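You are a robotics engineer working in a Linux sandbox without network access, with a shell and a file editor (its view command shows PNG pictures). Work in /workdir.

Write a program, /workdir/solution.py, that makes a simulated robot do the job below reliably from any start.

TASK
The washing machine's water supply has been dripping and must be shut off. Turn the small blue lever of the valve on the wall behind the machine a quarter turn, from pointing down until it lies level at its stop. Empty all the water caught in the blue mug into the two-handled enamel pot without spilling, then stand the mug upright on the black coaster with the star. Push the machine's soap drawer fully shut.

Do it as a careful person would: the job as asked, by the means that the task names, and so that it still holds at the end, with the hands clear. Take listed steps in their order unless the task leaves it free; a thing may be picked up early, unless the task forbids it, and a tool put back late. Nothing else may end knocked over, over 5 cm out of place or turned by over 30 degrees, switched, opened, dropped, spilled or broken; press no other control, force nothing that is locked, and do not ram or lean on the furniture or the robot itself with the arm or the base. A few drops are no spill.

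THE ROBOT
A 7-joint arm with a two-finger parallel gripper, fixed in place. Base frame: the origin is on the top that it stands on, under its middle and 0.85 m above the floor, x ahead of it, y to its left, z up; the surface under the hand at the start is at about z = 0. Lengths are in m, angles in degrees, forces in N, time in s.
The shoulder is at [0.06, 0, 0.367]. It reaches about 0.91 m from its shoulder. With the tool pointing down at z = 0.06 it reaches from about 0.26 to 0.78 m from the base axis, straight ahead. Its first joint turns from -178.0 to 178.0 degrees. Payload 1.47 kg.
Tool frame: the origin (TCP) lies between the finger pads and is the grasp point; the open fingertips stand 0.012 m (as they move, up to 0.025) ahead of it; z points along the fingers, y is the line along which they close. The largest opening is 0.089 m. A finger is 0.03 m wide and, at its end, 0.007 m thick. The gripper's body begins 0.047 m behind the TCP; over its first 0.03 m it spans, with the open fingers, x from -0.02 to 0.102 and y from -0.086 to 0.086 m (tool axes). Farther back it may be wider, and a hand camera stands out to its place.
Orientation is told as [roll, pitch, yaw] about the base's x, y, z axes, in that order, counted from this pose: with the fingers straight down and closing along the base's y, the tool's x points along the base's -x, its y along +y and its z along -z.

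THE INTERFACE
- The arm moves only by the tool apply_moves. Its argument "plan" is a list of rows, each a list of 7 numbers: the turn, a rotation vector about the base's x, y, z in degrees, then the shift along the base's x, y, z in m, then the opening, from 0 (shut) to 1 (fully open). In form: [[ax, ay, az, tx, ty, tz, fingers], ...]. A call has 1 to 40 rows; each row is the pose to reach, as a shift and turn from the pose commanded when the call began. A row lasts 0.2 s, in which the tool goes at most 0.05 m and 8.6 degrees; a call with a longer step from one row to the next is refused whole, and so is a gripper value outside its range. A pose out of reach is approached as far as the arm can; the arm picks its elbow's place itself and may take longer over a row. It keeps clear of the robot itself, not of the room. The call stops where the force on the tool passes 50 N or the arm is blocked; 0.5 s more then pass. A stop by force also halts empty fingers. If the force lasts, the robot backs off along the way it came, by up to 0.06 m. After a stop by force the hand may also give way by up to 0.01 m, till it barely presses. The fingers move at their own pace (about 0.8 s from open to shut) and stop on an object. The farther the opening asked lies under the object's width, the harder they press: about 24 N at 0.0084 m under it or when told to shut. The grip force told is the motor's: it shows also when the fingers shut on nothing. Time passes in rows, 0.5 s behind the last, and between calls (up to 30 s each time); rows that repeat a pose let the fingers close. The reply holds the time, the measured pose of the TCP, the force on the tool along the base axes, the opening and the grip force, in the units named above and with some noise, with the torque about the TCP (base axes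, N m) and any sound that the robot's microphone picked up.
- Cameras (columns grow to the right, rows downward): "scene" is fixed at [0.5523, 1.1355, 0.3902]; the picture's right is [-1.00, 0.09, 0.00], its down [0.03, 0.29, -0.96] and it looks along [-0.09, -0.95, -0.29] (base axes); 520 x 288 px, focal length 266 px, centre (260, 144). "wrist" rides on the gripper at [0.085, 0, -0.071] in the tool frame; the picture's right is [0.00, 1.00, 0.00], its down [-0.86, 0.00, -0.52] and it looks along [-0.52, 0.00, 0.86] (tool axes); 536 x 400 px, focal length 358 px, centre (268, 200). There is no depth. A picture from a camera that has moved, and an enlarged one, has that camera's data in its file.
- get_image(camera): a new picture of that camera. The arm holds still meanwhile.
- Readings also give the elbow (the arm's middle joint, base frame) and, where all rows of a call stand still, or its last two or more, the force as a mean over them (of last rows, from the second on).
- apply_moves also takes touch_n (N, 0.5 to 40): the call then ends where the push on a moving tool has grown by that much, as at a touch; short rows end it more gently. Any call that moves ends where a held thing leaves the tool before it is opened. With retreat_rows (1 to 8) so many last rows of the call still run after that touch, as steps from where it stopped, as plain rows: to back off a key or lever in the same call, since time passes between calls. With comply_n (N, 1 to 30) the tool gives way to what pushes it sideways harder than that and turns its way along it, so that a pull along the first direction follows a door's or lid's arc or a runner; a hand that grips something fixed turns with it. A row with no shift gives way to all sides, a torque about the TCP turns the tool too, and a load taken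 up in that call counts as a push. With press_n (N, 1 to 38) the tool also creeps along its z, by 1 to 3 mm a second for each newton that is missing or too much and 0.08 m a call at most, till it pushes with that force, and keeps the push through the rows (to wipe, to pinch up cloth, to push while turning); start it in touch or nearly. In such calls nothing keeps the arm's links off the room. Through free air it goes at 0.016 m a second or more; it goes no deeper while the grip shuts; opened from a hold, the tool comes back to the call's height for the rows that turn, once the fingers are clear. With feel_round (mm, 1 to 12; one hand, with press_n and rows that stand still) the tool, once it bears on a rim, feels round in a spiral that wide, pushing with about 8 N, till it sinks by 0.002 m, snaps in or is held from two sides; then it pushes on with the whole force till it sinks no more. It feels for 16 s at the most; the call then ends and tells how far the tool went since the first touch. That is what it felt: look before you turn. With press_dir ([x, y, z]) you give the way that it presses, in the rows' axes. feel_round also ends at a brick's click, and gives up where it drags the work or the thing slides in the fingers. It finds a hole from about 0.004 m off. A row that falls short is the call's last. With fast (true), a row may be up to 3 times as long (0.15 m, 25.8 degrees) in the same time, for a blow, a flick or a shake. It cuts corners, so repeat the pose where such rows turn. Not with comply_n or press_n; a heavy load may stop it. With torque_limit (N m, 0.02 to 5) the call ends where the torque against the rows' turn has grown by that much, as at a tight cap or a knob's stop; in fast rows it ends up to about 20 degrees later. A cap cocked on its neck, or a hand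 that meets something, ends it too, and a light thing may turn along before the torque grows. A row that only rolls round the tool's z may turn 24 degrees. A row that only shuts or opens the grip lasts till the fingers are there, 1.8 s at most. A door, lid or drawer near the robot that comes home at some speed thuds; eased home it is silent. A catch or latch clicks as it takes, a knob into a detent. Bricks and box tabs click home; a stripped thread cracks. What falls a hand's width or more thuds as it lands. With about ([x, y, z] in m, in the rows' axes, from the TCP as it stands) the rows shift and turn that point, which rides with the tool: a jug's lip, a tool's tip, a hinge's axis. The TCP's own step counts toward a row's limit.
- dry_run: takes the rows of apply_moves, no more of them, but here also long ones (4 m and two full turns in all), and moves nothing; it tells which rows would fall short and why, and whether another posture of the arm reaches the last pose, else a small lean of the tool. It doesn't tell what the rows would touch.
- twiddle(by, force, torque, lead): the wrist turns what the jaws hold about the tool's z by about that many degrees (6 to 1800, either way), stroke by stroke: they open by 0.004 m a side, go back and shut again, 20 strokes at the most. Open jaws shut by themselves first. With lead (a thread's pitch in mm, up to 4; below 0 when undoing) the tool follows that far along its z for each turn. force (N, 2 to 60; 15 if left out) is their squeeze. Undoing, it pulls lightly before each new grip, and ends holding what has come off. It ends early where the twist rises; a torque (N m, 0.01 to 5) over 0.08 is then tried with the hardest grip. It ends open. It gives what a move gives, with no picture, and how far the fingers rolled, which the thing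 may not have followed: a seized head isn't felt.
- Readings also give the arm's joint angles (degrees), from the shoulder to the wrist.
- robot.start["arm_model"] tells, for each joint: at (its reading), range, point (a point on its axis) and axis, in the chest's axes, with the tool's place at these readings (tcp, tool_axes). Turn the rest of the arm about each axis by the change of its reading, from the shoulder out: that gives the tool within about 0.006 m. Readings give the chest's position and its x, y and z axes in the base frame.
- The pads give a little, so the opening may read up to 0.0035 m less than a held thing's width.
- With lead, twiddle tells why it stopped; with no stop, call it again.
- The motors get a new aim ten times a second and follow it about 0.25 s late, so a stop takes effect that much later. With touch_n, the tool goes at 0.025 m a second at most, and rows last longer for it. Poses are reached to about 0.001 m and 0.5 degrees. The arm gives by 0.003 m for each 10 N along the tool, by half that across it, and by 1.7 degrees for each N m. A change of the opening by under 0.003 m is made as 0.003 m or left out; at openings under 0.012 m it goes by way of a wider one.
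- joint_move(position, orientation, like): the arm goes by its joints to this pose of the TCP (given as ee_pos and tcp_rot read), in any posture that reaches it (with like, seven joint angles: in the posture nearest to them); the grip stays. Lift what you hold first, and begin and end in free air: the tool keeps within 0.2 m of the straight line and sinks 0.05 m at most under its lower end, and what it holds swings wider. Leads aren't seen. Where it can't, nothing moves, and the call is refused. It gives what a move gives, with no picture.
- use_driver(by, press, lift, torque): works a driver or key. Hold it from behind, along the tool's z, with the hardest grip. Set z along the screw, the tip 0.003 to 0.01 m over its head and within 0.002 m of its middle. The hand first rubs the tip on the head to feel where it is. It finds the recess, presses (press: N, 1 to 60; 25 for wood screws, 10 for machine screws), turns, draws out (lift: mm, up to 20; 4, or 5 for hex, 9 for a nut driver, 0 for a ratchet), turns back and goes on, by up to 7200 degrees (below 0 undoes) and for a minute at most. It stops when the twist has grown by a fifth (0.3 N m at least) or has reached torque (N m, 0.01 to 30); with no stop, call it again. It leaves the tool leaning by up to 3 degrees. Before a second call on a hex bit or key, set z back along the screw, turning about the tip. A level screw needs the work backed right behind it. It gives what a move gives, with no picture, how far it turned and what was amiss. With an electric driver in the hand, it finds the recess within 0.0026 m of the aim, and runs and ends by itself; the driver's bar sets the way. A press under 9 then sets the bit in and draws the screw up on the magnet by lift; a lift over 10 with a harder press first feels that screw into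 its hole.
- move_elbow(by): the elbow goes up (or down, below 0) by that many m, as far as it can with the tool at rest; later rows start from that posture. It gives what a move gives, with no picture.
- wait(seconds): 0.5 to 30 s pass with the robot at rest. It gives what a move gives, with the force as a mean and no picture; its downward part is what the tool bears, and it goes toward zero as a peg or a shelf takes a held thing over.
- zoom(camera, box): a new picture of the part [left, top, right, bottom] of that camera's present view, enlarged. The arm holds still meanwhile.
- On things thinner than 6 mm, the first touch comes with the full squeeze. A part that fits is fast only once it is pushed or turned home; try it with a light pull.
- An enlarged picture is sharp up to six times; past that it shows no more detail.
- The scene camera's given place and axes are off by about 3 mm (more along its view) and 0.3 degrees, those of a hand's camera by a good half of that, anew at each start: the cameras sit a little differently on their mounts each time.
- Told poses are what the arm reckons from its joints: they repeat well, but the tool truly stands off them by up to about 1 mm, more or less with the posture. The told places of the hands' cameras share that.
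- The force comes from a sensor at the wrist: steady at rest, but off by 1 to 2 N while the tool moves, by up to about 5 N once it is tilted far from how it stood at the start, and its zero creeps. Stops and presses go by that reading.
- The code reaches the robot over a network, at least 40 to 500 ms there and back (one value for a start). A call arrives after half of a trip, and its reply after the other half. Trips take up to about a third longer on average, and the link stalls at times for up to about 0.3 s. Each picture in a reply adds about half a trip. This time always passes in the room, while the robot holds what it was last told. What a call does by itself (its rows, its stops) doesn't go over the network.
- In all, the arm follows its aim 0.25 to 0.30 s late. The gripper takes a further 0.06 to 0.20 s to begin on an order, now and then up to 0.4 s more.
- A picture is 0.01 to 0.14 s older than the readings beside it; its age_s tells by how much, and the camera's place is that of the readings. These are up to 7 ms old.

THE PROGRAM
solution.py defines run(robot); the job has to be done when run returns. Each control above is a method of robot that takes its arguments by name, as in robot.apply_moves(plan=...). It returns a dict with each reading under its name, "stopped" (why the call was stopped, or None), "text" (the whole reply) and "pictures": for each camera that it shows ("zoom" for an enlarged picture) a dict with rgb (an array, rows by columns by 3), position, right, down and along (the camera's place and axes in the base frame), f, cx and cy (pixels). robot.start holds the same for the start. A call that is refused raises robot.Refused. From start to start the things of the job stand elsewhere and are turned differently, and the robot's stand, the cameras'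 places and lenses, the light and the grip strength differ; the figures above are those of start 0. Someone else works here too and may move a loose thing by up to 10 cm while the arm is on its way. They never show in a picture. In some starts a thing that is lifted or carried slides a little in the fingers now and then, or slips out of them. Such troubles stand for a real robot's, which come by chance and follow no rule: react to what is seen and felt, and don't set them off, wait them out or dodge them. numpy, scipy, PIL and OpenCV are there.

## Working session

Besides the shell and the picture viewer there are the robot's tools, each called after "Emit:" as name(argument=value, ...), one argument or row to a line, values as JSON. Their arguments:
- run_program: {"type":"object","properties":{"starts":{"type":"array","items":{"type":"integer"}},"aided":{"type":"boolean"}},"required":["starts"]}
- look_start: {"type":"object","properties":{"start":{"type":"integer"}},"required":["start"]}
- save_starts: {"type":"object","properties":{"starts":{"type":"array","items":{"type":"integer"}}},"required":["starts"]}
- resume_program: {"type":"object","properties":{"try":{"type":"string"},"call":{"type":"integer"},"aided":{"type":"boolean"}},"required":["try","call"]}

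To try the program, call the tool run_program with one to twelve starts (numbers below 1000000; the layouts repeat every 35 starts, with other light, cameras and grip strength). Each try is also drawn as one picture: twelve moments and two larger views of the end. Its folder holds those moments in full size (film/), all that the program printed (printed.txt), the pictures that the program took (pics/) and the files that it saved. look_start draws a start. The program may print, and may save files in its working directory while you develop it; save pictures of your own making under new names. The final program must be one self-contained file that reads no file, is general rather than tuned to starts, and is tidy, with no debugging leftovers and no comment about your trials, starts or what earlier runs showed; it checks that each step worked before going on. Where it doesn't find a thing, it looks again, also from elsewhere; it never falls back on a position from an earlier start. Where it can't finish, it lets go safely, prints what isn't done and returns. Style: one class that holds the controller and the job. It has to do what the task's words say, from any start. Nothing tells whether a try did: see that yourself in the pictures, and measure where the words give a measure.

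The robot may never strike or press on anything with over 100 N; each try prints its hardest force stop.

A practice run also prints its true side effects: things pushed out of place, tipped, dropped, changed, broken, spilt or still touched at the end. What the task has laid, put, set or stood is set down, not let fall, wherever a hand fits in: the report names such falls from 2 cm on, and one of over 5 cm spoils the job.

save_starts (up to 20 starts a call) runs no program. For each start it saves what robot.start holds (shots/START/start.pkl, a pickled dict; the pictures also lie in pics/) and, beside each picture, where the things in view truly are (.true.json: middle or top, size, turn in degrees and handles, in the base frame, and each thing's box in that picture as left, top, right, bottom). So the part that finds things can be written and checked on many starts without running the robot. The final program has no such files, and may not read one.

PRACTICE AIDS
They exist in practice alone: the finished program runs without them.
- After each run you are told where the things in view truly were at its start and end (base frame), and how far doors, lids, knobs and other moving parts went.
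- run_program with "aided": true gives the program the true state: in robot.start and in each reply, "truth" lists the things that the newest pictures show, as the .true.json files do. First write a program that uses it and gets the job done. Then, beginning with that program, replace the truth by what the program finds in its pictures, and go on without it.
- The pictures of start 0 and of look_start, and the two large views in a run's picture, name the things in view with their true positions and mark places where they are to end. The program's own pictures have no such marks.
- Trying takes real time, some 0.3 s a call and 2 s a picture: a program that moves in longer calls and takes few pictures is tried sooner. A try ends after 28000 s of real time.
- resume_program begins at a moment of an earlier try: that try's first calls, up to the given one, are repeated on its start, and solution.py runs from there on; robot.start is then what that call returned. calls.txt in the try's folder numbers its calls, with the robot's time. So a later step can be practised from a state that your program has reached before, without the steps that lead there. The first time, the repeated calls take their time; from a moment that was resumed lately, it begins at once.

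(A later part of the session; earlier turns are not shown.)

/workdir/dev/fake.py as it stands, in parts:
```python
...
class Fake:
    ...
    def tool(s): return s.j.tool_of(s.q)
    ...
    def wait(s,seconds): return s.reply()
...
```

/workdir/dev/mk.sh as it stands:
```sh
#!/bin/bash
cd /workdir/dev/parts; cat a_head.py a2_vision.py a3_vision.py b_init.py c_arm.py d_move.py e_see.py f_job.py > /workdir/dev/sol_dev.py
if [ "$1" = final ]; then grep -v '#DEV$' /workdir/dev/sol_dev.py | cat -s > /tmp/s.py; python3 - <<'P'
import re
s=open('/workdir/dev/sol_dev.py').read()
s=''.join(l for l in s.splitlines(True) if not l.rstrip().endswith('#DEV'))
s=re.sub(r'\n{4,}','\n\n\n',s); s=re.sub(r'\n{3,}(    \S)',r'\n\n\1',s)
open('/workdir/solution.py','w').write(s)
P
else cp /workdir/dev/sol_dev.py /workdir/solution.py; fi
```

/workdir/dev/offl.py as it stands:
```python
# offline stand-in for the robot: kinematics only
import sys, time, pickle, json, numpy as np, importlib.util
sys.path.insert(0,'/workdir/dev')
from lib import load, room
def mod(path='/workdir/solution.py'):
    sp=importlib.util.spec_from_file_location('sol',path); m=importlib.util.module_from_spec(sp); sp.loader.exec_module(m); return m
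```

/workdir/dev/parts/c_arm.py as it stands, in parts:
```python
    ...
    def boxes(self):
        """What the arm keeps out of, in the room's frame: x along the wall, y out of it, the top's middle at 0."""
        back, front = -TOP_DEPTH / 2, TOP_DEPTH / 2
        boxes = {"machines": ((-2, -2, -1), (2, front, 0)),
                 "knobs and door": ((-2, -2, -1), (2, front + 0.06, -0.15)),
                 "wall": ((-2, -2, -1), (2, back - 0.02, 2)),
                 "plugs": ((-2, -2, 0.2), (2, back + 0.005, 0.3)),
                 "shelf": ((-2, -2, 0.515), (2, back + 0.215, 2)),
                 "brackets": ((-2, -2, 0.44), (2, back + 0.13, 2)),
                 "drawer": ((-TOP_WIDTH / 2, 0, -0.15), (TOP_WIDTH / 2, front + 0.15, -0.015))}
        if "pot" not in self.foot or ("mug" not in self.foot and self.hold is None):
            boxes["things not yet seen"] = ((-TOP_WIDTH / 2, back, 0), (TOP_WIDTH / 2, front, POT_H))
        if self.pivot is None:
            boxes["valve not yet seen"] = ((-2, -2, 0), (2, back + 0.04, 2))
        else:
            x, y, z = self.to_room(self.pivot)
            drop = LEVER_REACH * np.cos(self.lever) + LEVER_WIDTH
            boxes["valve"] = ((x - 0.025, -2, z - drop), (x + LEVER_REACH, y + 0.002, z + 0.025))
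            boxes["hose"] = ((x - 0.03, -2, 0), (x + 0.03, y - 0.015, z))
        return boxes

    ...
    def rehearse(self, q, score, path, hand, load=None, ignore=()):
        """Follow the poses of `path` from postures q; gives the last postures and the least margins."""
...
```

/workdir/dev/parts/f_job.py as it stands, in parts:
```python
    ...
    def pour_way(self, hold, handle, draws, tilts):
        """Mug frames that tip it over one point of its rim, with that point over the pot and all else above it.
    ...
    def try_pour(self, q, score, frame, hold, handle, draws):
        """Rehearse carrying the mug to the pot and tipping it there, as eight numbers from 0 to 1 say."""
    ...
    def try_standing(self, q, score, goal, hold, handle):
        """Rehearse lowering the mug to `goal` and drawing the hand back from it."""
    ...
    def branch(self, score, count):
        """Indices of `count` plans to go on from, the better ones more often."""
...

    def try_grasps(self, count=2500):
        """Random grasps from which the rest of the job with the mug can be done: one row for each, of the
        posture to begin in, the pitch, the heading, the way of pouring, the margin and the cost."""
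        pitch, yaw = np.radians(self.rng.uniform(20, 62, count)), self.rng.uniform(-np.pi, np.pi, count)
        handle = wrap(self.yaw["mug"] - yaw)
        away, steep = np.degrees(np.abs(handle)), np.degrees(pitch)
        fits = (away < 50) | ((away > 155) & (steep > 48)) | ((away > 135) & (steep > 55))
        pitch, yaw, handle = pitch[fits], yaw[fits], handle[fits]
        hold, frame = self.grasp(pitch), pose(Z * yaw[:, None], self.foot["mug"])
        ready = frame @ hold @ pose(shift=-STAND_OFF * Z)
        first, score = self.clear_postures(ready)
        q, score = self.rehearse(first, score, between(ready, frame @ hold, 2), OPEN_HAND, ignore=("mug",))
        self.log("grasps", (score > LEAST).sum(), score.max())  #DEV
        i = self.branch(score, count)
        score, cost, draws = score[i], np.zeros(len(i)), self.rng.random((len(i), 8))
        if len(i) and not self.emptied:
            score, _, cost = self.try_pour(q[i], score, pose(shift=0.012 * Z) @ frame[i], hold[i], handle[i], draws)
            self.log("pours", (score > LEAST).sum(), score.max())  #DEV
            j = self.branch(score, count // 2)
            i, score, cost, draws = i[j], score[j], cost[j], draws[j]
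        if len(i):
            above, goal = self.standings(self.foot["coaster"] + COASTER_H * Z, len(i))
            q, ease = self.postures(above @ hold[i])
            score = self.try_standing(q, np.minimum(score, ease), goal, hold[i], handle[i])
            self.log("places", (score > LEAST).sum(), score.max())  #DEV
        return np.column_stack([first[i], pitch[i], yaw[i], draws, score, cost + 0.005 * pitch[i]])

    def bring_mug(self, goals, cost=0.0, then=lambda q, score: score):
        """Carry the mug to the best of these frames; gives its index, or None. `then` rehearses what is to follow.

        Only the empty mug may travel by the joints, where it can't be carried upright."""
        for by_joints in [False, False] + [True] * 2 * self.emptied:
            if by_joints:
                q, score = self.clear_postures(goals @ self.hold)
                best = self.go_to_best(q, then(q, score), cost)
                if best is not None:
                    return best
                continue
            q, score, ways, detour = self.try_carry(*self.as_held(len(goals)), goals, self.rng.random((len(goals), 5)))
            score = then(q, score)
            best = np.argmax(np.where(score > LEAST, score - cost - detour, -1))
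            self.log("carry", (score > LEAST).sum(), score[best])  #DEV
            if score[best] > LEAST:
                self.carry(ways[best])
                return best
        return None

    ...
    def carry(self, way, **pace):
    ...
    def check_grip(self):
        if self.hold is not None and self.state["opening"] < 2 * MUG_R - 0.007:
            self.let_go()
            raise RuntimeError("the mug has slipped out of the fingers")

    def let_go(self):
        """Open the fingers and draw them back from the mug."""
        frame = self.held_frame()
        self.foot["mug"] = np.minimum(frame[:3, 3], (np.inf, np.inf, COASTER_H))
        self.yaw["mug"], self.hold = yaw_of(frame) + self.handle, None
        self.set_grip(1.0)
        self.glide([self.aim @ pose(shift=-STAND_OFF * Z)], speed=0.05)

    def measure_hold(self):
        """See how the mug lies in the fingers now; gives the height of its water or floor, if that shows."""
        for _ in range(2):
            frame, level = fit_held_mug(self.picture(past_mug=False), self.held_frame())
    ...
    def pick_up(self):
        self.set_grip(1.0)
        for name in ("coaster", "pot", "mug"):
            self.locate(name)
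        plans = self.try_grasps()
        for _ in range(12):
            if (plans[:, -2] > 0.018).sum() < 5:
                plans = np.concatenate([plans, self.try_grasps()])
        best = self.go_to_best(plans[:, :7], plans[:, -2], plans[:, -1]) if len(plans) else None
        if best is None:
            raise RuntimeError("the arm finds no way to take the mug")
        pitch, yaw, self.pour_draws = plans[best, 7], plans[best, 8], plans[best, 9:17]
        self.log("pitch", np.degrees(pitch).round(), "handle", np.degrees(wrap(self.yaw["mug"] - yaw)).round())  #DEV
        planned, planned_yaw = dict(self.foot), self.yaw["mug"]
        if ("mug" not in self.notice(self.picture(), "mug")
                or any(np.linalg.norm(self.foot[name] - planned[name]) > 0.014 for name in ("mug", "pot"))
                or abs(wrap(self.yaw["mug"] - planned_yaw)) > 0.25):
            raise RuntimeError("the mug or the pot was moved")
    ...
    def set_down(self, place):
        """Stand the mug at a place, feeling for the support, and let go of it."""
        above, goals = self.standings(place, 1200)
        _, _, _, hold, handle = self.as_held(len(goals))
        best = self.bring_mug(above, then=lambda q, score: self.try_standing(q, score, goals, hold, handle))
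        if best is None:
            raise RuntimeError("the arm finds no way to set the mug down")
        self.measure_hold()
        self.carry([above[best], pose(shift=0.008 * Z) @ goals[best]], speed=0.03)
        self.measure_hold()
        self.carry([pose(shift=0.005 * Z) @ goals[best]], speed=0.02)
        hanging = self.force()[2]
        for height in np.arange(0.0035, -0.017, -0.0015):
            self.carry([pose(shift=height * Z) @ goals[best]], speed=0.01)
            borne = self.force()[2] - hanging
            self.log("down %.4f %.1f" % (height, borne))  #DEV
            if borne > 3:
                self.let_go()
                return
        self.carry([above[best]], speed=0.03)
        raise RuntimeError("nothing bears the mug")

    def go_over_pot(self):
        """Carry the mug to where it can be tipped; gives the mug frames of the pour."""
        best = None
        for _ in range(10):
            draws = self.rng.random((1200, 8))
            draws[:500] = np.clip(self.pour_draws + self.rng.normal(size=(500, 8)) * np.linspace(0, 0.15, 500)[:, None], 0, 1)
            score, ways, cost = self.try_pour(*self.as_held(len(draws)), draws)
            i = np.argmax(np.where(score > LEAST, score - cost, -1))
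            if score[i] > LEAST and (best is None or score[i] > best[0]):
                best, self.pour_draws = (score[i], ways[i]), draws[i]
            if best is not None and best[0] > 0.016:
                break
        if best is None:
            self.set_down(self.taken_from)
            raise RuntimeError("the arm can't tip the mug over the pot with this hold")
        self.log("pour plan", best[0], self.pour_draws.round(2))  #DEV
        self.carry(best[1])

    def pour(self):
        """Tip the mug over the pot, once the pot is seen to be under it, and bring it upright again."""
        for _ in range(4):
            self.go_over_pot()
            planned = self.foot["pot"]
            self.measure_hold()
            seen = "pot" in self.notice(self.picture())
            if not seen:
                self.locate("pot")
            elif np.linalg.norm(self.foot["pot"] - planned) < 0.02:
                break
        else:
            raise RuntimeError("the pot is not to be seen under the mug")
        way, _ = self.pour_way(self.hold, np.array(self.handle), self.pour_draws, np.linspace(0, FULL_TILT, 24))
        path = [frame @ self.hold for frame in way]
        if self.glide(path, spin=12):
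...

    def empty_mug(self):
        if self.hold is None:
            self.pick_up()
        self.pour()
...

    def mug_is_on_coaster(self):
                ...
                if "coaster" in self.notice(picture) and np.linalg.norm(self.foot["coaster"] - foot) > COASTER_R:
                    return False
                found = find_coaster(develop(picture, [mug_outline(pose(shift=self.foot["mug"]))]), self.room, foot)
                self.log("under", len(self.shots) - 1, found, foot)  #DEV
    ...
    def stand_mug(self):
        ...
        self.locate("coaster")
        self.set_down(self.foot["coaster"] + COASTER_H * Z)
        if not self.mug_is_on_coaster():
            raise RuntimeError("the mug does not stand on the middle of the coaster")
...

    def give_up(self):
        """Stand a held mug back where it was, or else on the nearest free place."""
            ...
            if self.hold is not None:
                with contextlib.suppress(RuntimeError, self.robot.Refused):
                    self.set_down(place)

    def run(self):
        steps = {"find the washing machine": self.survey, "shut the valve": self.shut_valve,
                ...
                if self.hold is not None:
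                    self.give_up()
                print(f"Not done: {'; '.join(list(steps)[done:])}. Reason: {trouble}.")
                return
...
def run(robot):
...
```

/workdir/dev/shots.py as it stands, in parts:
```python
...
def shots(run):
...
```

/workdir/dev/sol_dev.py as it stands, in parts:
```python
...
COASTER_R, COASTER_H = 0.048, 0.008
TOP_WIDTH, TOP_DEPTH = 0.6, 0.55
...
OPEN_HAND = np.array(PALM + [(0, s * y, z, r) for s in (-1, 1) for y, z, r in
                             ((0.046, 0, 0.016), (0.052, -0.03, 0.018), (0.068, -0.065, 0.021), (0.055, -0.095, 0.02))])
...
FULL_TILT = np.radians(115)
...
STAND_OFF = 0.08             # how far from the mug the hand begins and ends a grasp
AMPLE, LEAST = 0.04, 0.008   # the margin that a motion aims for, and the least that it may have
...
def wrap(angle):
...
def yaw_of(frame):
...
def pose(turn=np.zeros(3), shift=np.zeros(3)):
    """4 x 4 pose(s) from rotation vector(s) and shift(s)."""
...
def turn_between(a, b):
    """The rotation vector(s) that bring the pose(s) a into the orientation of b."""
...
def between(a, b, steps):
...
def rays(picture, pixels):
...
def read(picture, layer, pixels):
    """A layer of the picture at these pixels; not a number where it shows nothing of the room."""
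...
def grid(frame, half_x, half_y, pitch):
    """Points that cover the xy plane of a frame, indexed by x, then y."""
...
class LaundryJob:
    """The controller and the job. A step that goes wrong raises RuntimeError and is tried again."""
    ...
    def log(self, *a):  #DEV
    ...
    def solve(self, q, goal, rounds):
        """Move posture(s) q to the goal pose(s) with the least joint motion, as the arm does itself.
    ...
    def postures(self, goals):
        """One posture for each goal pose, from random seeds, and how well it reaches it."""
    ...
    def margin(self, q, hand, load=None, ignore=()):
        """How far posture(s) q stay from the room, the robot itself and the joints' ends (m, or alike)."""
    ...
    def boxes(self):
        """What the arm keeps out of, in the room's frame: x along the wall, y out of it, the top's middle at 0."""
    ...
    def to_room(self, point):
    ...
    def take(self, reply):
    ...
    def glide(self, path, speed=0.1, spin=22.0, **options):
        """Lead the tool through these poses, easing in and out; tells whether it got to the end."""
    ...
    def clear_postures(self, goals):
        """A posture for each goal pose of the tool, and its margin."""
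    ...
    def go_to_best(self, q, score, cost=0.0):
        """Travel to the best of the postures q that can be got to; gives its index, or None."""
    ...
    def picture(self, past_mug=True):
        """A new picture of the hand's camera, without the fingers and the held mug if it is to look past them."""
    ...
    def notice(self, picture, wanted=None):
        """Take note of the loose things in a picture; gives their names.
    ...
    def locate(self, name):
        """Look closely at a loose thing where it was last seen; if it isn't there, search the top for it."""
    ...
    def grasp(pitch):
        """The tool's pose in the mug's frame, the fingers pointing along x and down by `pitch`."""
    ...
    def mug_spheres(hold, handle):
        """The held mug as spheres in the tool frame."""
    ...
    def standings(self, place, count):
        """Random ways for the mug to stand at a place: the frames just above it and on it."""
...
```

View /workdir/runs/010_start0/film.png

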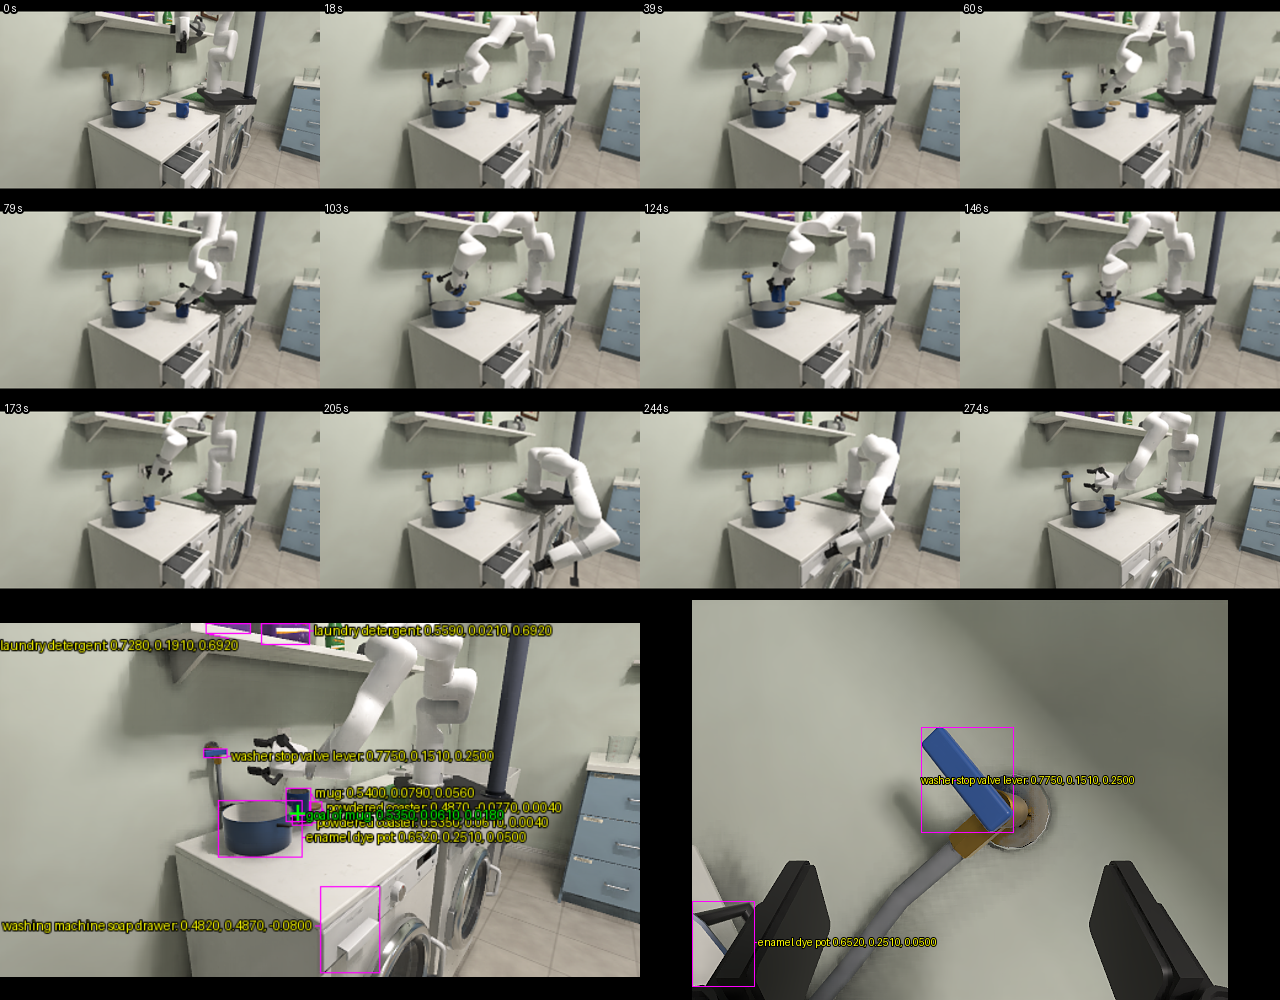

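```bash
cd /workdir && cat runs/010_start0/dev.txt; ls runs/010_start0
```

```text
    0 notice 1 None coaster [0.5333 0.0632 0.    ] None pot [0.6497 0.25   0.    ] -38 mug [0.3326 0.1963 0.    ] 104
    3 at margin 0.040 of 244 [  15.    9.   27.  104.   -8.   83. -146.]
    3 notice 2 None coaster [0.5336 0.0633 0.    ] None pot [0.65   0.2505 0.    ] -38 mug [0.333  0.1965 0.    ] 104
    3 room [0.4833 0.2243 0.    ] 45.1 (array([0.4861, 0.2215, 0.    ]), np.float64(45.1))
    7 hop off None [  19.   -6.   28.  129.  -56.   70. -113.] [  26.   -6.   22.  129.  -56.   70. -112.]
    7 at margin 0.040 of 193 [  19.   -6.   28.  129.  -56.   70. -113.]
    7 lever 3 (array([0.7695, 0.1332, 0.2458]), np.float64(-0.6))
    9 at margin 0.040 of 189 [ 41.  34.  -4. 108. -93.  68. -98.]
    9 lever 4 (array([0.7576, 0.1363, 0.2512]), np.float64(-0.6))
   18 at margin 0.040 of 238 [ 45.  46. -12.  95. -83.  71.  38.]
   18 lever 5 (array([0.7532, 0.1328, 0.2504]), np.float64(-0.1))
   34 told 65.0 got 63.6 push 1.0 [ 0.001   0.0004 -0.    ]
   39 told 84.8 got 83.5 push 4.7 [ 0.0009  0.0008 -0.0002]
   42 told 89.6 got 87.9 push 6.6 [0.0013 0.0004 0.0001]
   44 lag [ 0.0003 -0.      0.0034] [2.4, 1.2, -8.0]
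   46 told 92.6 got 88.0 push 8.5 [ 0.0034 -0.0003  0.0003]
   52 lever 6 (array([0.7543, 0.1343, 0.248 ]), np.float64(89.9))
   55 at margin 0.040 of 262 [  39.   53.    4.   96. -110.   95.  147.]
   55 lever 7 (array([0.7561, 0.1339, 0.2482]), np.float64(90.0))
   61 at margin 0.040 of 94 [ 41.  22.  -9. 127. -51.  51. 154.]
   61 notice 8 coaster coaster [0.5334 0.0614 0.    ] None
   65 at margin 0.040 of 90 [ 46.  15.  -3. 110. -46.  58. 146.]
   65 notice 9 pot coaster [0.5359 0.0635 0.    ] None pot [0.6507 0.2506 0.    ] -38
   68 at margin 0.040 of 195 [ 40.  15.  16. 117. -23.  81. 141.]
   68 notice 10 mug mug [0.3308 0.1965 0.    ] 104
   68 grasps 133 0.0386
   68 pours 47 0.022
   68 places 140 0.022
   73 at margin 0.022 of 140 [ 68.  15.  -4. 138. -40.  58. 152.]
   73 pitch 49.0 handle 161.0
   73 notice 11 mug mug [0.3306 0.1961 0.    ] 104
   79 between [ 0.0005 -0.0003 -0.0006]
   82 gripped 0.0787 24.6
   84 hold 13 [ 0.0036 -0.0008 -0.0006] [-0.5 -1.6 -0. ] 0.0191 0.0787
   84 pour plan 0.022 [0.84 0.15 0.81 0.57 0.19 0.48 0.63 0.43]
   92 hold 14 [-0.0014  0.0005 -0.0008] [ 0.4  1.4 -0. ] 0.0273 0.0787
   92 notice 15 None coaster [0.5366 0.0637 0.    ] None pot [0.6504 0.25   0.    ] -38
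  124 hold 16 [-0.0008  0.0002  0.0003] [-0.   0.1 -0. ] 0.006 0.0787
  124 carry 117 0.0226
  130 notice 17 None coaster [0.5298 0.0606 0.    ] None
  130 carry 26 0.0309
  139 hold 18 [ 0.0009 -0.0004  0.0005] [ 0.2 -0.2  0. ] 0.007 0.0787
  142 hold 19 [-0.0004  0.0006 -0.0001] [ 0.  0. -0.] 0.0069 0.0787
  149 down 0.0035 0.1
  153 down 0.0020 -0.1
  156 down 0.0005 0.0
  159 down -0.0010 0.2
  161 lag [ 0.0009 -0.001  -0.002 ] [-0.4, 0.3, -0.6]
  163 down -0.0025 2.6
  164 lag [ 0.0007 -0.0011 -0.0034] [-1.7, -0.3, 5.1]
  166 down -0.0040 8.2
  173 at margin 0.040 of 74 [ 55.   8. -24. 130. -45.  56. 149.]
  173 notice 20 mug pot [0.6499 0.2476 0.    ] -38 mug [0.5321 0.063  0.008 ] 70
  181 hop off None [  86.   33.  -66.  131. -120.   -6.  -19.] [  86.   34.  -66.  130. -125.   -6.  -13.]
  183 at margin 0.040 of 69 [  96.   41.  -79.  130. -154.  -26.  -64.]
  183 notice 21 None pot [0.6483 0.248  0.    ] -38 mug [0.5318 0.063  0.008 ] 70
  183 under 21 [0.5319 0.0608 0.    ] [0.5321 0.063  0.008 ]
  191 at margin 0.040 of 206 [  70.   31.  -22.   98. -132.  -40.   61.]
  191 drawer 22 [ 0.181  0.373 -0.025]
  199 at margin 0.040 of 286 [ 99.  76. -22.  60. -38.  65.   4.]
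  212 push -0.012 1.5 N short 0.0116 False
  216 push -0.006 0.8 N short 0.0060 False
  219 push -0.003 1.1 N short 0.0030 False
  222 push 0.000 1.8 N short 0.0000 False
  225 push 0.003 0.1 N short -0.0036 False
  227 ['heard: click']
  229 push 0.006 1.5 N short -0.0059 True
  230 lag [ 0.0026 -0.0014  0.0003] [-3.3, 2.9, -0.6]
  232 push 0.009 4.6 N short -0.0062 True
  234 lag [ 0.0047 -0.0033  0.0002] [-4.5, 4.7, -0.8]
  235 push 0.012 6.6 N short -0.0063 True
  237 lag [ 0.0069 -0.0054  0.0001] [-6.4, 5.3, -0.5]
  239 push 0.015 8.6 N short -0.0063 True
  240 lag [ 0.009  -0.0074 -0.    ] [-7.5, 7.6, -1.0]
  242 push 0.018 11.0 N short -0.0064 True
  244 lag [ 0.011  -0.0096 -0.0003] [-9.8, 10.0, -1.3]
  245 push 0.021 14.2 N short -0.0065 True
  253 at margin 0.040 of 279 [ 77.  21. -10. 119. -32.  14.  22.]
  253 drawer 23 None
  258 hop off None [ 46.   4. -15. 135. -55.  51. 106.] [ 39.   4.  -6. 135. -56.  51. 107.]
  258 at margin 0.040 of 62 [ 46.   4. -15. 135. -55.  51. 106.]
  258 notice 24 mug pot [0.6487 0.2483 0.    ] -38 mug [0.5317 0.0631 0.008 ] 70
  262 at margin 0.040 of 271 [ 86.  33. -26. 149. -92.  59. 154.]
  262 notice 25 None mug [0.5314 0.0624 0.008 ] 70
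  262 under 25 [0.5292 0.0635 0.    ] [0.5317 0.0631 0.008 ]
  273 at margin 0.040 of 281 [  70.   44.  -42.  125. -134.   65.  140.]
  273 lever 26 (array([0.7569, 0.1332, 0.2488]), np.float64(89.9))
calls.txt
dev.txt
film
film.png
pics
printed.txt
shots.pkl
solution.py
```

```bash
cd /workdir/dev && python3 - <<'P'
import re
p='parts/f_job.py'; s=open(p).read()
a=s.index('    def pour(self):'); b=s.index('    def empty_mug(self):')
s=s[:a]+'''    def tip_back(self, path):
        tilts = [np.linalg.norm(turn_between(self.tool, knot)) for knot in path]
        self.glide(path[np.argmin(tilts)::-1], spin=28)

    def pour(self):
        """Tip the mug over the pot, once the pot is seen to be there, and bring it upright again."""
        unmoved = False
        for _ in range(4):
            path, planned = self.go_over_pot(), self.foot["pot"]
            for begun in (0, 4):
                self.glide(path[:begun + 1], spin=12)
                seen = "pot" in self.notice(self.picture())
                if seen:
                    break
            if np.linalg.norm(self.foot["pot"] - planned) < 0.02 and (seen or unmoved):
                break
            self.tip_back(path)
            if not seen:
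                self.locate("pot")
            unmoved = np.linalg.norm(self.foot["pot"] - planned) < 0.02
        else:
            raise RuntimeError("the pot is not to be seen under the mug")
        if self.glide(path[begun:], spin=12):
            self.take(self.robot.wait(seconds=2.5))
        self.tip_back(path)

'''+s[b:]
s=s.replace('''        """Carry the mug to where it can be tipped; gives the mug frames of the pour."""''','''        """Carry the mug to where it can be tipped; gives the tool's poses for the pour."""''')
s=s.replace('''        self.carry(best[1])

''','''        self.carry(best[1])
        self.measure_hold()
        way, _ = self.pour_way(self.hold, np.array(self.handle), self.pour_draws, np.linspace(0, FULL_TILT, 24))
        return [frame @ self.hold for frame in way]

''')
open(p,'w').write(s)
P
./mk.sh; export OMP_NUM_THREADS=1; (python3 -W ignore fake.py 2 3 11 23 > /tmp/a.txt &  python3 -W ignore fake.py 24 31 34 > /tmp/b.txt; wait); cat /tmp/a.txt /tmp/b.txt | cut -c1-330
```

```text
2 Done. 6s c102 p26 jh0 G 176 P [19] S [206] pitch [(26, 9)] pour ['0.022'] carry 23:0.022 271:0.020 noway 0
3 Done. 6s c123 p26 jh0 G 231 P [131] S [143] pitch [(25, -15)] pour ['0.022'] carry 6:0.013 22:0.013 noway 0
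11 Done. 6s c117 p26 jh0 G 216 P [129] S [167] pitch [(23, -47)] pour ['0.022'] carry 20:0.022 43:0.029 noway 0
23 ! the mug does not stand on the middle of the coaster Done. 6s c129 p28 jh0 G 200 P [119] S [270] pitch [(55, -158)] pour ['0.022'] carry 102:0.022 434:0.035 noway 0
24 Done. 6s c103 p30 jh0 G 315 P [98] S [510] pitch [(21, -32)] pour ['0.022'] carry 50:0.022 207:0.020 noway 0
31 Done. 6s c110 p26 jh0 G 243 P [46] S [118] pitch [(24, 30)] pour ['0.022'] carry 43:0.022 83:0.034 noway 0
34 ! the coaster is not to be seen standing on the machine Done. 7s c152 p38 jh0 G 74 P [23] S [135] pitch [(52, -157)] pour ['0.022'] carry 88:0.022 7:0.019 noway 0
```

Emit:
look_start(
  start=12,
)

```text
clock: 0.0
ee_pos: [0.3424, -0.19, 0.4096]
tcp_rot: [0.0, 0.0, 0.0]
wrist_force: [0.0, 0.0, 0.0]
wrist_torque: [0.0, 0.0, 0.0]
opening: 0.0888
finger_force: 0.1
joint angles: [-41.4, -27.3, 5.9, 129.1, 2.8, 78.1, 143.3]
elbow: [-0.0018, 0.0619, 0.6511]
chest position: [-0.0, 0.0, 0.3669]
chest axes: [[1.0, 0.0, 0.0], [0.0, 1.0, 0.0], [0.0, 0.0, 1.0]]
pictures: runs/011_start12/pics/000_scene.png, runs/011_start12/pics/000_wrist.png
```

View /workdir/runs/011_start12/pics/000_scene.png

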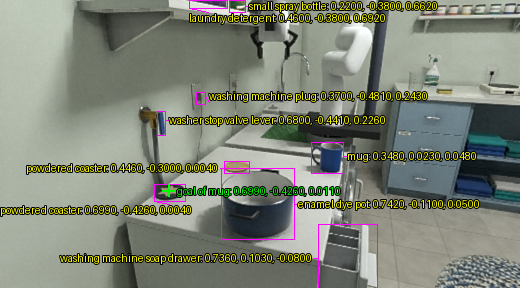

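```bash
cd /workdir/dev && cat offl.py | head -30; cat > /tmp/l12.py <<'P'
import sys; sys.path.insert(0,'/workdir/dev')
from fake import *
st=int(sys.argv[1])
m=mod('/workdir/dev/sol_dev.py'); f=Fake(m,st,st>=40); m.LaundryJob.note_truth=lambda *a:None; j=m.LaundryJob(f); f.j=j; j.log=lambda *a:None
j.room=f.room; j.pivot=f.pivot; j.lever=np.pi/2; j.foot=dict(f.foot); j.yaw=dict(f.yaw)
print({k:j.to_room(v).round(3) for k,v in j.foot.items()}, j.to_room(j.pivot).round(3), j.to_room(np.zeros(3)).round(3), {k:np.degrees(m.wrap(v-m.yaw_of(j.room))).round() for k,v in j.yaw.items()})
n=6000
pitch=np.radians(j.rng.uniform(20,62,n)); hold=j.grasp(pitch); handle=np.radians(j.rng.uniform(-50,50,n)+180*(j.rng.random(n)<0.5))
above,goal=j.standings(j.foot['coaster']+m.COASTER_H*m.Z,n)
q,ease=j.postures(above@hold); print('reach',(ease>0).sum())
q,e=j.solve(q,goal@hold,4); ok=e>0
load=j.mug_spheres(hold,handle)
allb=list(j.boxes())+['pot']
for ig in [()]+[(b,) for b in allb]+[('wall','hose'),('wall','pot'),('wall','hose','pot')]:
    s=np.minimum(e,j.margin(q,m.OPEN_HAND,load,('top','mug')+ig)); i=s.argmax()
    print(ig,(s>0.008).sum(),s.max().round(4),np.degrees([pitch[i],m.wrap(handle[i]),m.wrap(m.yaw_of(goal[i])-m.yaw_of(j.room))]).round())
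P
OMP_NUM_THREADS=1 python3 -W ignore /tmp/l12.py 12
```

```text
# offline stand-in for the robot: kinematics only
import sys, time, pickle, json, numpy as np, importlib.util
sys.path.insert(0,'/workdir/dev')
from lib import load, room
def mod(path='/workdir/solution.py'):
    sp=importlib.util.spec_from_file_location('sol',path); m=importlib.util.module_from_spec(sp); sp.loader.exec_module(m); return m
{'mug': array([-0.202,  0.232,  0.   ]), 'pot': array([0.192, 0.08 , 0.   ]), 'coaster': array([ 0.149, -0.236,  0.   ])} [ 0.13  -0.246  0.25 ] [-0.55  0.19  0.  ] {'mug': np.float64(-91.0), 'pot': np.float64(-178.0)}
reach 1823
() 27 0.0172 [ 23. 146. -97.]
('machines',) 27 0.0172 [ 23. 146. -97.]
('knobs and door',) 27 0.0172 [ 23. 146. -97.]
('wall',) 61 0.0188 [ 32. -23. -98.]
('plugs',) 27 0.0172 [ 23. 146. -97.]
('shelf',) 27 0.0172 [ 23. 146. -97.]
('brackets',) 27 0.0172 [ 23. 146. -97.]
('drawer',) 27 0.0172 [ 23. 146. -97.]
('valve',) 27 0.0172 [ 23. 146. -97.]
('hose',) 157 0.019 [  28. -160.  -67.]
('pot',) 27 0.0172 [ 23. 146. -97.]
('wall', 'hose') 372 0.0432 [ 22.  -2. -72.]
('wall', 'pot') 61 0.0188 [ 32. -23. -98.]
('wall', 'hose', 'pot') 375 0.0478 [ 20.   2. -86.]
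```

```bash
cd /workdir/dev && sed -n 1,40p vis.py | cut -c1-220; python3 shots.py 010 3 420 3 4 7 8 9 26 21 25 17
```

```text
import numpy as np, cv2, types, warnings, time, sys
warnings.simplefilter('ignore'); np.set_printoptions(precision=4,suppress=True,linewidth=200)
from lib import load, room
import shots as SH
from scipy.spatial.transform import Rotation
m=types.ModuleType('m'); exec(open('/workdir/dev/parts/a_head.py').read()+open('/workdir/dev/parts/a2_vision.py').read()+open('/workdir/dev/parts/a3_vision.py').read(),m.__dict__)
def tool_of(d):
    t=m.pose(shift=d['ee_pos']); t[:3,:3]=Rotation.from_euler('xyz',d['tcp_rot'],degrees=True).as_matrix()@m.TOOL_AT_REST; return t
def start(s):
    d,T=load(s); P=d['pictures']
    return d,T,m.develop(P['scene']),m.develop(P['wrist'],m.fingers(tool_of(d),d['opening']))
def true_room(T):
    o,R=room(T); return m.aimed(o-0.13*R[:,0]+0.245*R[:,1],m.Z,R[:,0])
def shot(s,opening=None):
    c=SH.rgb(s)
    if opening is None: opening=s.get('opening',0 if s['tag'] in('valve2','valve3','valve4','drawer2') else 0.078 if s['hold'] is not None else 0.089)
    return m.develop(c,m.fingers(s['tool'],opening) if s['cam']=='wrist' else ())
def show(p,curves=(),k=1):
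    im=p['rgb'].copy(); im[np.isnan(p['light'])]//=2; im[np.isnan(p['light']),0]+=60
    im=cv2.resize(im,None,fx=k,fy=k,interpolation=cv2.INTER_CUBIC)
    for c,col in curves:
        uv=(m.project(p,c) if c.shape[-1]==3 else c)
        for u in ((uv+0.5)*k-0.5):
            if np.abs(u).max()<5000: cv2.circle(im,(int(round(u[0])),int(round(u[1]))),1 if k>1 else 0,col,-1)
    return im
def tile(ims,cols,w=None):
    if w: ims=[cv2.resize(i,(w,i.shape[0]*w//i.shape[1]),interpolation=cv2.INTER_AREA) for i in ims]
    h=max(i.shape[0] for i in ims); w=max(i.shape[1] for i in ims); W=np.zeros((h*((len(ims)+cols-1)//cols),w*cols,3),np.uint8)
    for k,i in enumerate(ims): W[(k//cols)*h:(k//cols)*h+i.shape[0],(k%cols)*w:(k%cols)*w+i.shape[1]]=i
    cv2.imwrite('/workdir/dev/m.png',W[...,::-1])
RUNS=['008_start1','009_start0','009_start5','009_start11','009_start20','009_start29','009_start32']
def places(T):
    o={}
    if 'mug' in T: o['mug']=(np.array(T['mug']['centre'])-0.019*m.heading(np.radians(T['mug']['yaw'])))*[1,1,0]
    if 'enamel dye pot' in T: o['pot']=np.array(T['enamel dye pot']['centre'])*[1,1,0]
    if 'powdered coaster' in T: o['coaster']=np.array(T['powdered coaster']['centre'])*[1,1,0]
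    return o
def dataset(scene=True,tags=('top','front','mug1','mug2','plate')):
    for s in range(40):
        d,T,sc,wr=start(s); R=m.pose(shift=0.007*true_room(T)[:3,1])@true_room(T)
```

View /workdir/dev/m.png

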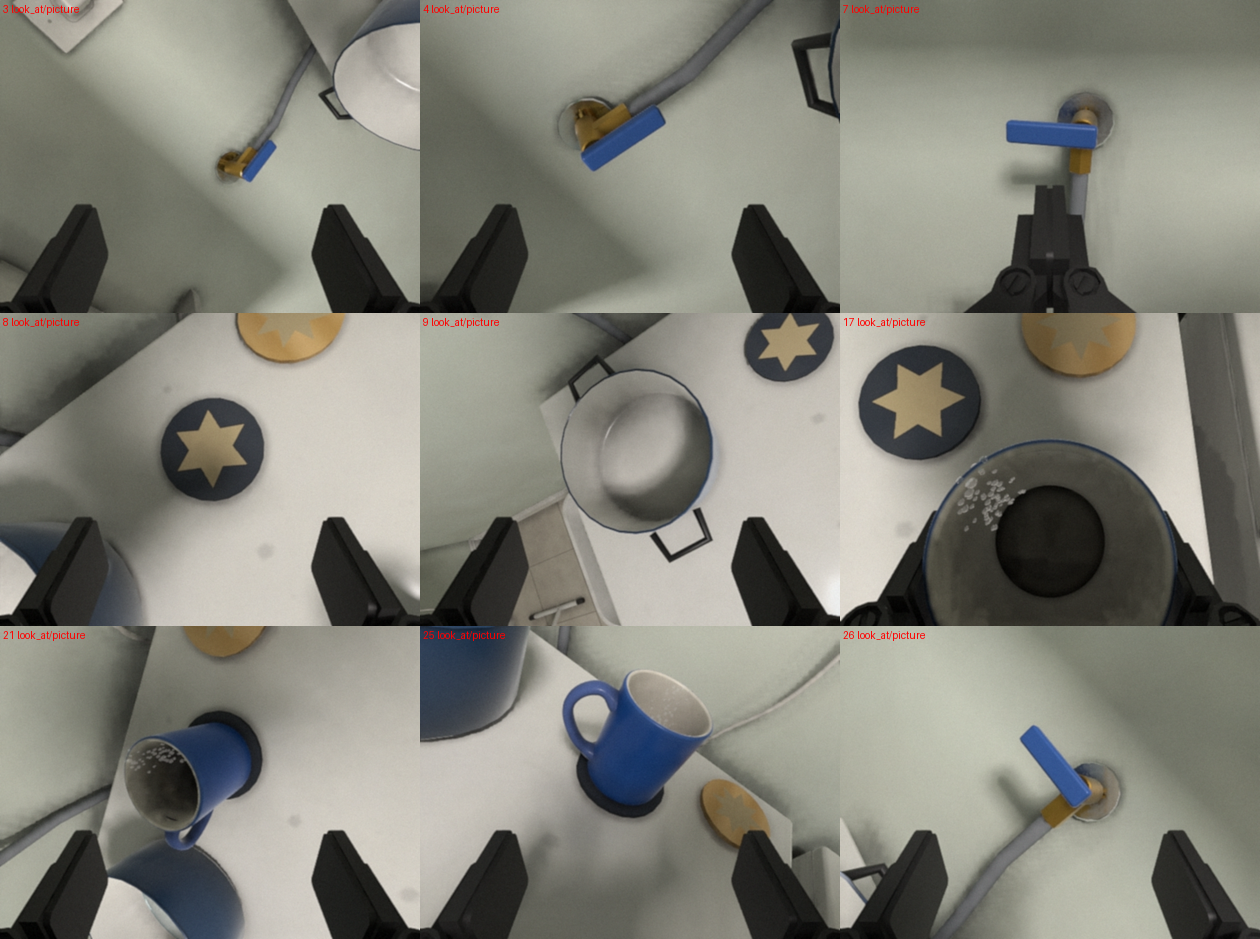

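```bash
cd /workdir/dev && cat > /tmp/h.py <<'P'
import sys; sys.path.insert(0,'/workdir/dev')
from vis import *
S=SH.shots('010'); R=S[26]['room']; piv=np.array([0.7569,0.1332,0.2488]); k=536/420
tr=lambda p:(p-R[:3,3])@R[:3,:3]
print(tr(piv))
pts={3:[(257,142),(275,122),(288,85),(310,50)],26:[(207,196),(170,232),(135,269),(105,309)],4:[(212,103),(272,68),(310,30),(340,2)]}
for i,P in pts.items():
    p=S[i]['pic']; print(i,tr(p['position']))
    for u in P:
        d=m.rays(p,np.array(u)*k)@R[:3,:3]; o=tr(p['position']); t=(tr(piv)[0]-o[0])/d[0]; print('  ',o+t*d)
P
python3 /tmp/h.py
```

```text
[ 0.1286 -0.2541  0.2488]
3 [-0.0992  0.0768  0.3638]
   [ 0.1286 -0.2918  0.1926]
   [ 0.1286 -0.2859  0.1474]
   [ 0.1286 -0.3292  0.0526]
   [ 0.1286 -0.3479 -0.0516]
26 [ 0.0838 -0.0565  0.2901]
   [ 0.1286 -0.2906  0.2048]
   [ 0.1286 -0.3083  0.144 ]
   [ 0.1286 -0.3461  0.0553]
   [ 0.1286 -0.4804 -0.1533]
4 [ 0.0142 -0.0659  0.2172]
   [ 0.1286 -0.295   0.2033]
   [ 0.1286 -0.2867  0.1443]
   [ 0.1286 -0.3072  0.0923]
   [ 0.1286 -0.3213  0.0498]
```

```bash
cd /workdir/dev && python3 - <<'P'
p='parts/c_arm.py'; s=open(p).read()
s=s.replace('''                 "wall": ((-2, -2, -1), (2, back - 0.02, 2)),
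''','')
s=s.replace('''            boxes["valve not yet seen"] = ((-2, -2, 0), (2, back + 0.04, 2))
''','''            boxes["wall and valve"] = ((-2, -2, -1), (2, back + 0.04, 2))
''')
s=s.replace('''            boxes["hose"] = ((x - 0.03, -2, 0), (x + 0.03, y - 0.015, z))
''','''            boxes["hose"] = ((x - 0.03, -2, 0), (x + 0.03, y - 0.031, z))
            boxes["wall"] = ((-2, -2, -1), (2, y - 0.055, 2))
''')
open(p,'w').write(s)
p='parts/f_job.py'; s=open(p).read()
a=s.index('    def try_grasps(self'); b=s.index('    def bring_mug(')
s=s[:a]+'''    def try_grasps(self, to_coaster, count=2500):
        """Random grasps from which the mug can be emptied and, if asked, stood on the coaster: one row for each,
        of the posture to begin in, the pitch, the heading, the way of pouring, the margin and the cost."""
        pitch, yaw = np.radians(self.rng.uniform(20, 62, count)), self.rng.uniform(-np.pi, np.pi, count)
        handle = wrap(self.yaw["mug"] - yaw)
        away, steep = np.degrees(np.abs(handle)), np.degrees(pitch)
        fits = (away < 50) | ((away > 155) & (steep > 48)) | ((away > 135) & (steep > 55))
        pitch, yaw, handle = pitch[fits], yaw[fits], handle[fits]
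        hold, frame = self.grasp(pitch), pose(Z * yaw[:, None], self.foot["mug"])
        ready = frame @ hold @ pose(shift=-STAND_OFF * Z)
        first, score = self.clear_postures(ready)
        q, score = self.rehearse(first, score, between(ready, frame @ hold, 2), OPEN_HAND, ignore=("mug",))
        self.log("grasps", (score > LEAST).sum(), score.max())  #DEV
        i = self.branch(score, count)
        score = score[i]
        if len(i) and to_coaster:
            above, goal = self.standings(self.foot["coaster"] + COASTER_H * Z, len(i))
            there, ease = self.postures(above @ hold[i])
            score = self.try_standing(there, np.minimum(score, ease), goal, hold[i], handle[i])
            self.log("places", (score > LEAST).sum(), score.max())  #DEV
            j = self.branch(score, count)
            i, score = i[j], score[j]
        cost, draws = np.zeros(len(i)), self.rng.random((len(i), 8))
        if len(i) and not self.emptied:
            score, _, cost = self.try_pour(q[i], score, pose(shift=0.012 * Z) @ frame[i], hold[i], handle[i], draws)
            self.log("pours", (score > LEAST).sum(), score.max())  #DEV
        return np.column_stack([first[i], pitch[i], yaw[i], draws, score, cost + 0.005 * pitch[i]])

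'''+s[b:]
s=s.replace('''        plans = self.try_grasps()
        for _ in range(12):
            if (plans[:, -2] > 0.018).sum() < 5:
                plans = np.concatenate([plans, self.try_grasps()])
        best = self.go_to_best(plans[:, :7], plans[:, -2], plans[:, -1]) if len(plans) else None
''','''        plans = self.try_grasps(to_coaster=True)
        for attempt in range(14):
            if (plans[:, -2] > 0.018).sum() < 5:
                to_coaster = self.emptied or attempt < 10 or (plans[:, -2] > LEAST).any()
                plans = np.concatenate([plans, self.try_grasps(to_coaster)])
        best = self.go_to_best(plans[:, :7], plans[:, -2], plans[:, -1])
''')
s=s.replace('''        """Stand the mug at a place, feeling for the support, and let go of it."""''','''        """Stand the mug at a place, feeling for the support, and let go of it; tells whether there was a way."""''')
s=s.replace('''            raise RuntimeError("the arm finds no way to set the mug down")
''','''            return False
''')
s=s.replace('''                self.let_go()
                return
        self.carry([above[best]], speed=0.03)
        raise RuntimeError("nothing bears the mug")
''','''                self.let_go()
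                return True
        self.carry([above[best]], speed=0.03)
        raise RuntimeError("nothing bears the mug")

    def put_aside(self):
        """Stand the held mug back where it was, or else on the nearest free place."""
        places = grid(self.room, TOP_WIDTH / 2 - 0.08, TOP_DEPTH / 2 - 0.08, 0.07).reshape(-1, 3)
        things = [self.foot[name] for name in ("pot", "coaster")]
        free = [p for p in places if all(np.linalg.norm(p - foot) > 0.16 for foot in things)]
        for place in [self.taken_from] + sorted(free, key=lambda p: np.linalg.norm(p - self.tool[:3, 3])):
            if self.set_down(place):
                return
''')
s=s.replace('''            self.set_down(self.taken_from)
''','''            self.put_aside()
''')
s=s.replace('''        self.set_down(self.foot["coaster"] + COASTER_H * Z)
''','''        if not self.set_down(self.foot["coaster"] + COASTER_H * Z):
            self.put_aside()
            raise RuntimeError("the arm can't stand the mug on the coaster with this hold")
''')
a=s.index('    def give_up(self'); b=s.index('    def run(self')
s=s[:a]+s[b:]
s=s.replace('''                    self.give_up()
''','''                    with contextlib.suppress(RuntimeError, self.robot.Refused):
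                        self.put_aside()
''')
open(p,'w').write(s)
P
./mk.sh; export OMP_NUM_THREADS=1; (V=1 python3 -W ignore fake.py 12 > /tmp/a.txt &  V=1 python3 -W ignore fake.py 34 > /tmp/b.txt; wait); head -1 /tmp/a.txt | cut -c1-400;  head -1 /tmp/b.txt | cut -c1-400; grep -A40 "pour plan" /tmp/b.txt | cut -c1-150
```

```text
12 Done. 21s c105 p27 jh0 G 248 P [171, 12, 14, 87, 124, 29, 68, 56, 80, 64, 81, 19, 8, 48, 57] S [2, 4, 1, 3, 2, 4, 4, 4, 1, 6, 3, 2, 1, 2, 4] pitch [(20, 43)] pour ['0.022'] carry 8:0.022 4:0.014 noway 0
34 Done. 6s c119 p25 jh0 G 74 P [27] S [224] pitch [(52, -177)] pour ['0.022'] carry 71:0.022 3:0.020 noway 0
pour plan 0.02187507876917966 [0.14 0.12 0.17 0.56 0.83 0.16 0.5  0.18]
hold -1 [5.20417043e-17 1.11022302e-16 0.00000000e+00] [-0.  0.  0.] None 0.078
notice -1 None coaster [ 0.021 -0.583  0.   ] None pot [ 0.201 -0.658  0.   ] -130
hold -1 [2.77555756e-17 0.00000000e+00 0.00000000e+00] [ 0. -0.  0.] None 0.078
carry 71 0.021993314474821085
notice -1 None coaster [ 0.021 -0.583  0.   ] None
carry 3 0.02042342722415924
hold -1 [1.38777878e-17 0.00000000e+00 0.00000000e+00] [-0.  0. -0.] None 0.078
hold -1 [-1.38777878e-17  0.00000000e+00  3.46944695e-18] [0. 0. 0.] None 0.078
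down 0.0035 0.0
down 0.0020 0.0
down 0.0005 0.0
down -0.0010 5.0
at margin 0.040 of 33 [-19.  42. -60. 114. -17.  42. 116.]
notice -1 mug pot [ 0.201 -0.658  0.   ] -130 mug [ 0.02290153 -0.5819444   0.008     ] 11
at margin 0.040 of 209 [-32.  41. -45. 107. -23.  43.  61.]
notice -1 None pot [ 0.201 -0.658  0.   ] -130 mug [ 0.02476657 -0.58384654  0.008     ] 11
under -1 [ 0.021 -0.583  0.   ] [ 0.02290153 -0.5819444   0.008     ]
at margin 0.040 of 405 [ 13.  35. -37. 102. -19.  48.  99.]
drawer -1 [ 0.186  0.375 -0.025]
at margin 0.040 of 906 [  4.  73. -25.  67. -33.  62. -17.]
push -0.012 0.0 N short 0.0120 False
push -0.006 0.0 N short 0.0060 False
push -0.003 0.0 N short 0.0030 False
push 0.000 0.0 N short -0.0000 False
push 0.003 0.0 N short -0.0030 False
push 0.006 0.0 N short -0.0060 False
push 0.009 0.0 N short -0.0090 False
push 0.012 0.0 N short -0.0120 False
push 0.015 0.0 N short -0.0150 False
push 0.018 0.0 N short -0.0180 False
push 0.021 40.0 N short -0.0210 False
at margin 0.040 of 389 [-28.  18.  -7. 122.   3.  12.  -8.]
drawer -1 None
at margin 0.040 of 47 [ -7.  49. -74. 118.   4.  40. 101.]
notice -1 mug pot [ 0.201 -0.658  0.   ] -130 mug [ 0.02268772 -0.58181106  0.008     ] 11
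at margin 0.040 of 300 [ 12.  80. -63. 138.  20.  12. 138.]
notice -1 None mug [ 0.02474925 -0.57598374  0.008     ] 11
under -1 [ 0.021 -0.583  0.   ] [ 0.02268772 -0.58181106  0.008     ]
at margin 0.040 of 247 [ -2.  99. -83. 105. -17.  19. 155.]
lever -1 (array([ 0.1372, -0.7538,  0.25  ]), np.float64(90.0))
```

```bash
cd /workdir/dev && export OMP_NUM_THREADS=1; nohup python3 -W ignore fake.py $(seq 0 34) $(seq 40 114) > /tmp/fake_all.txt 2>&1 &
sleep 1; echo started
```

```text
started
```

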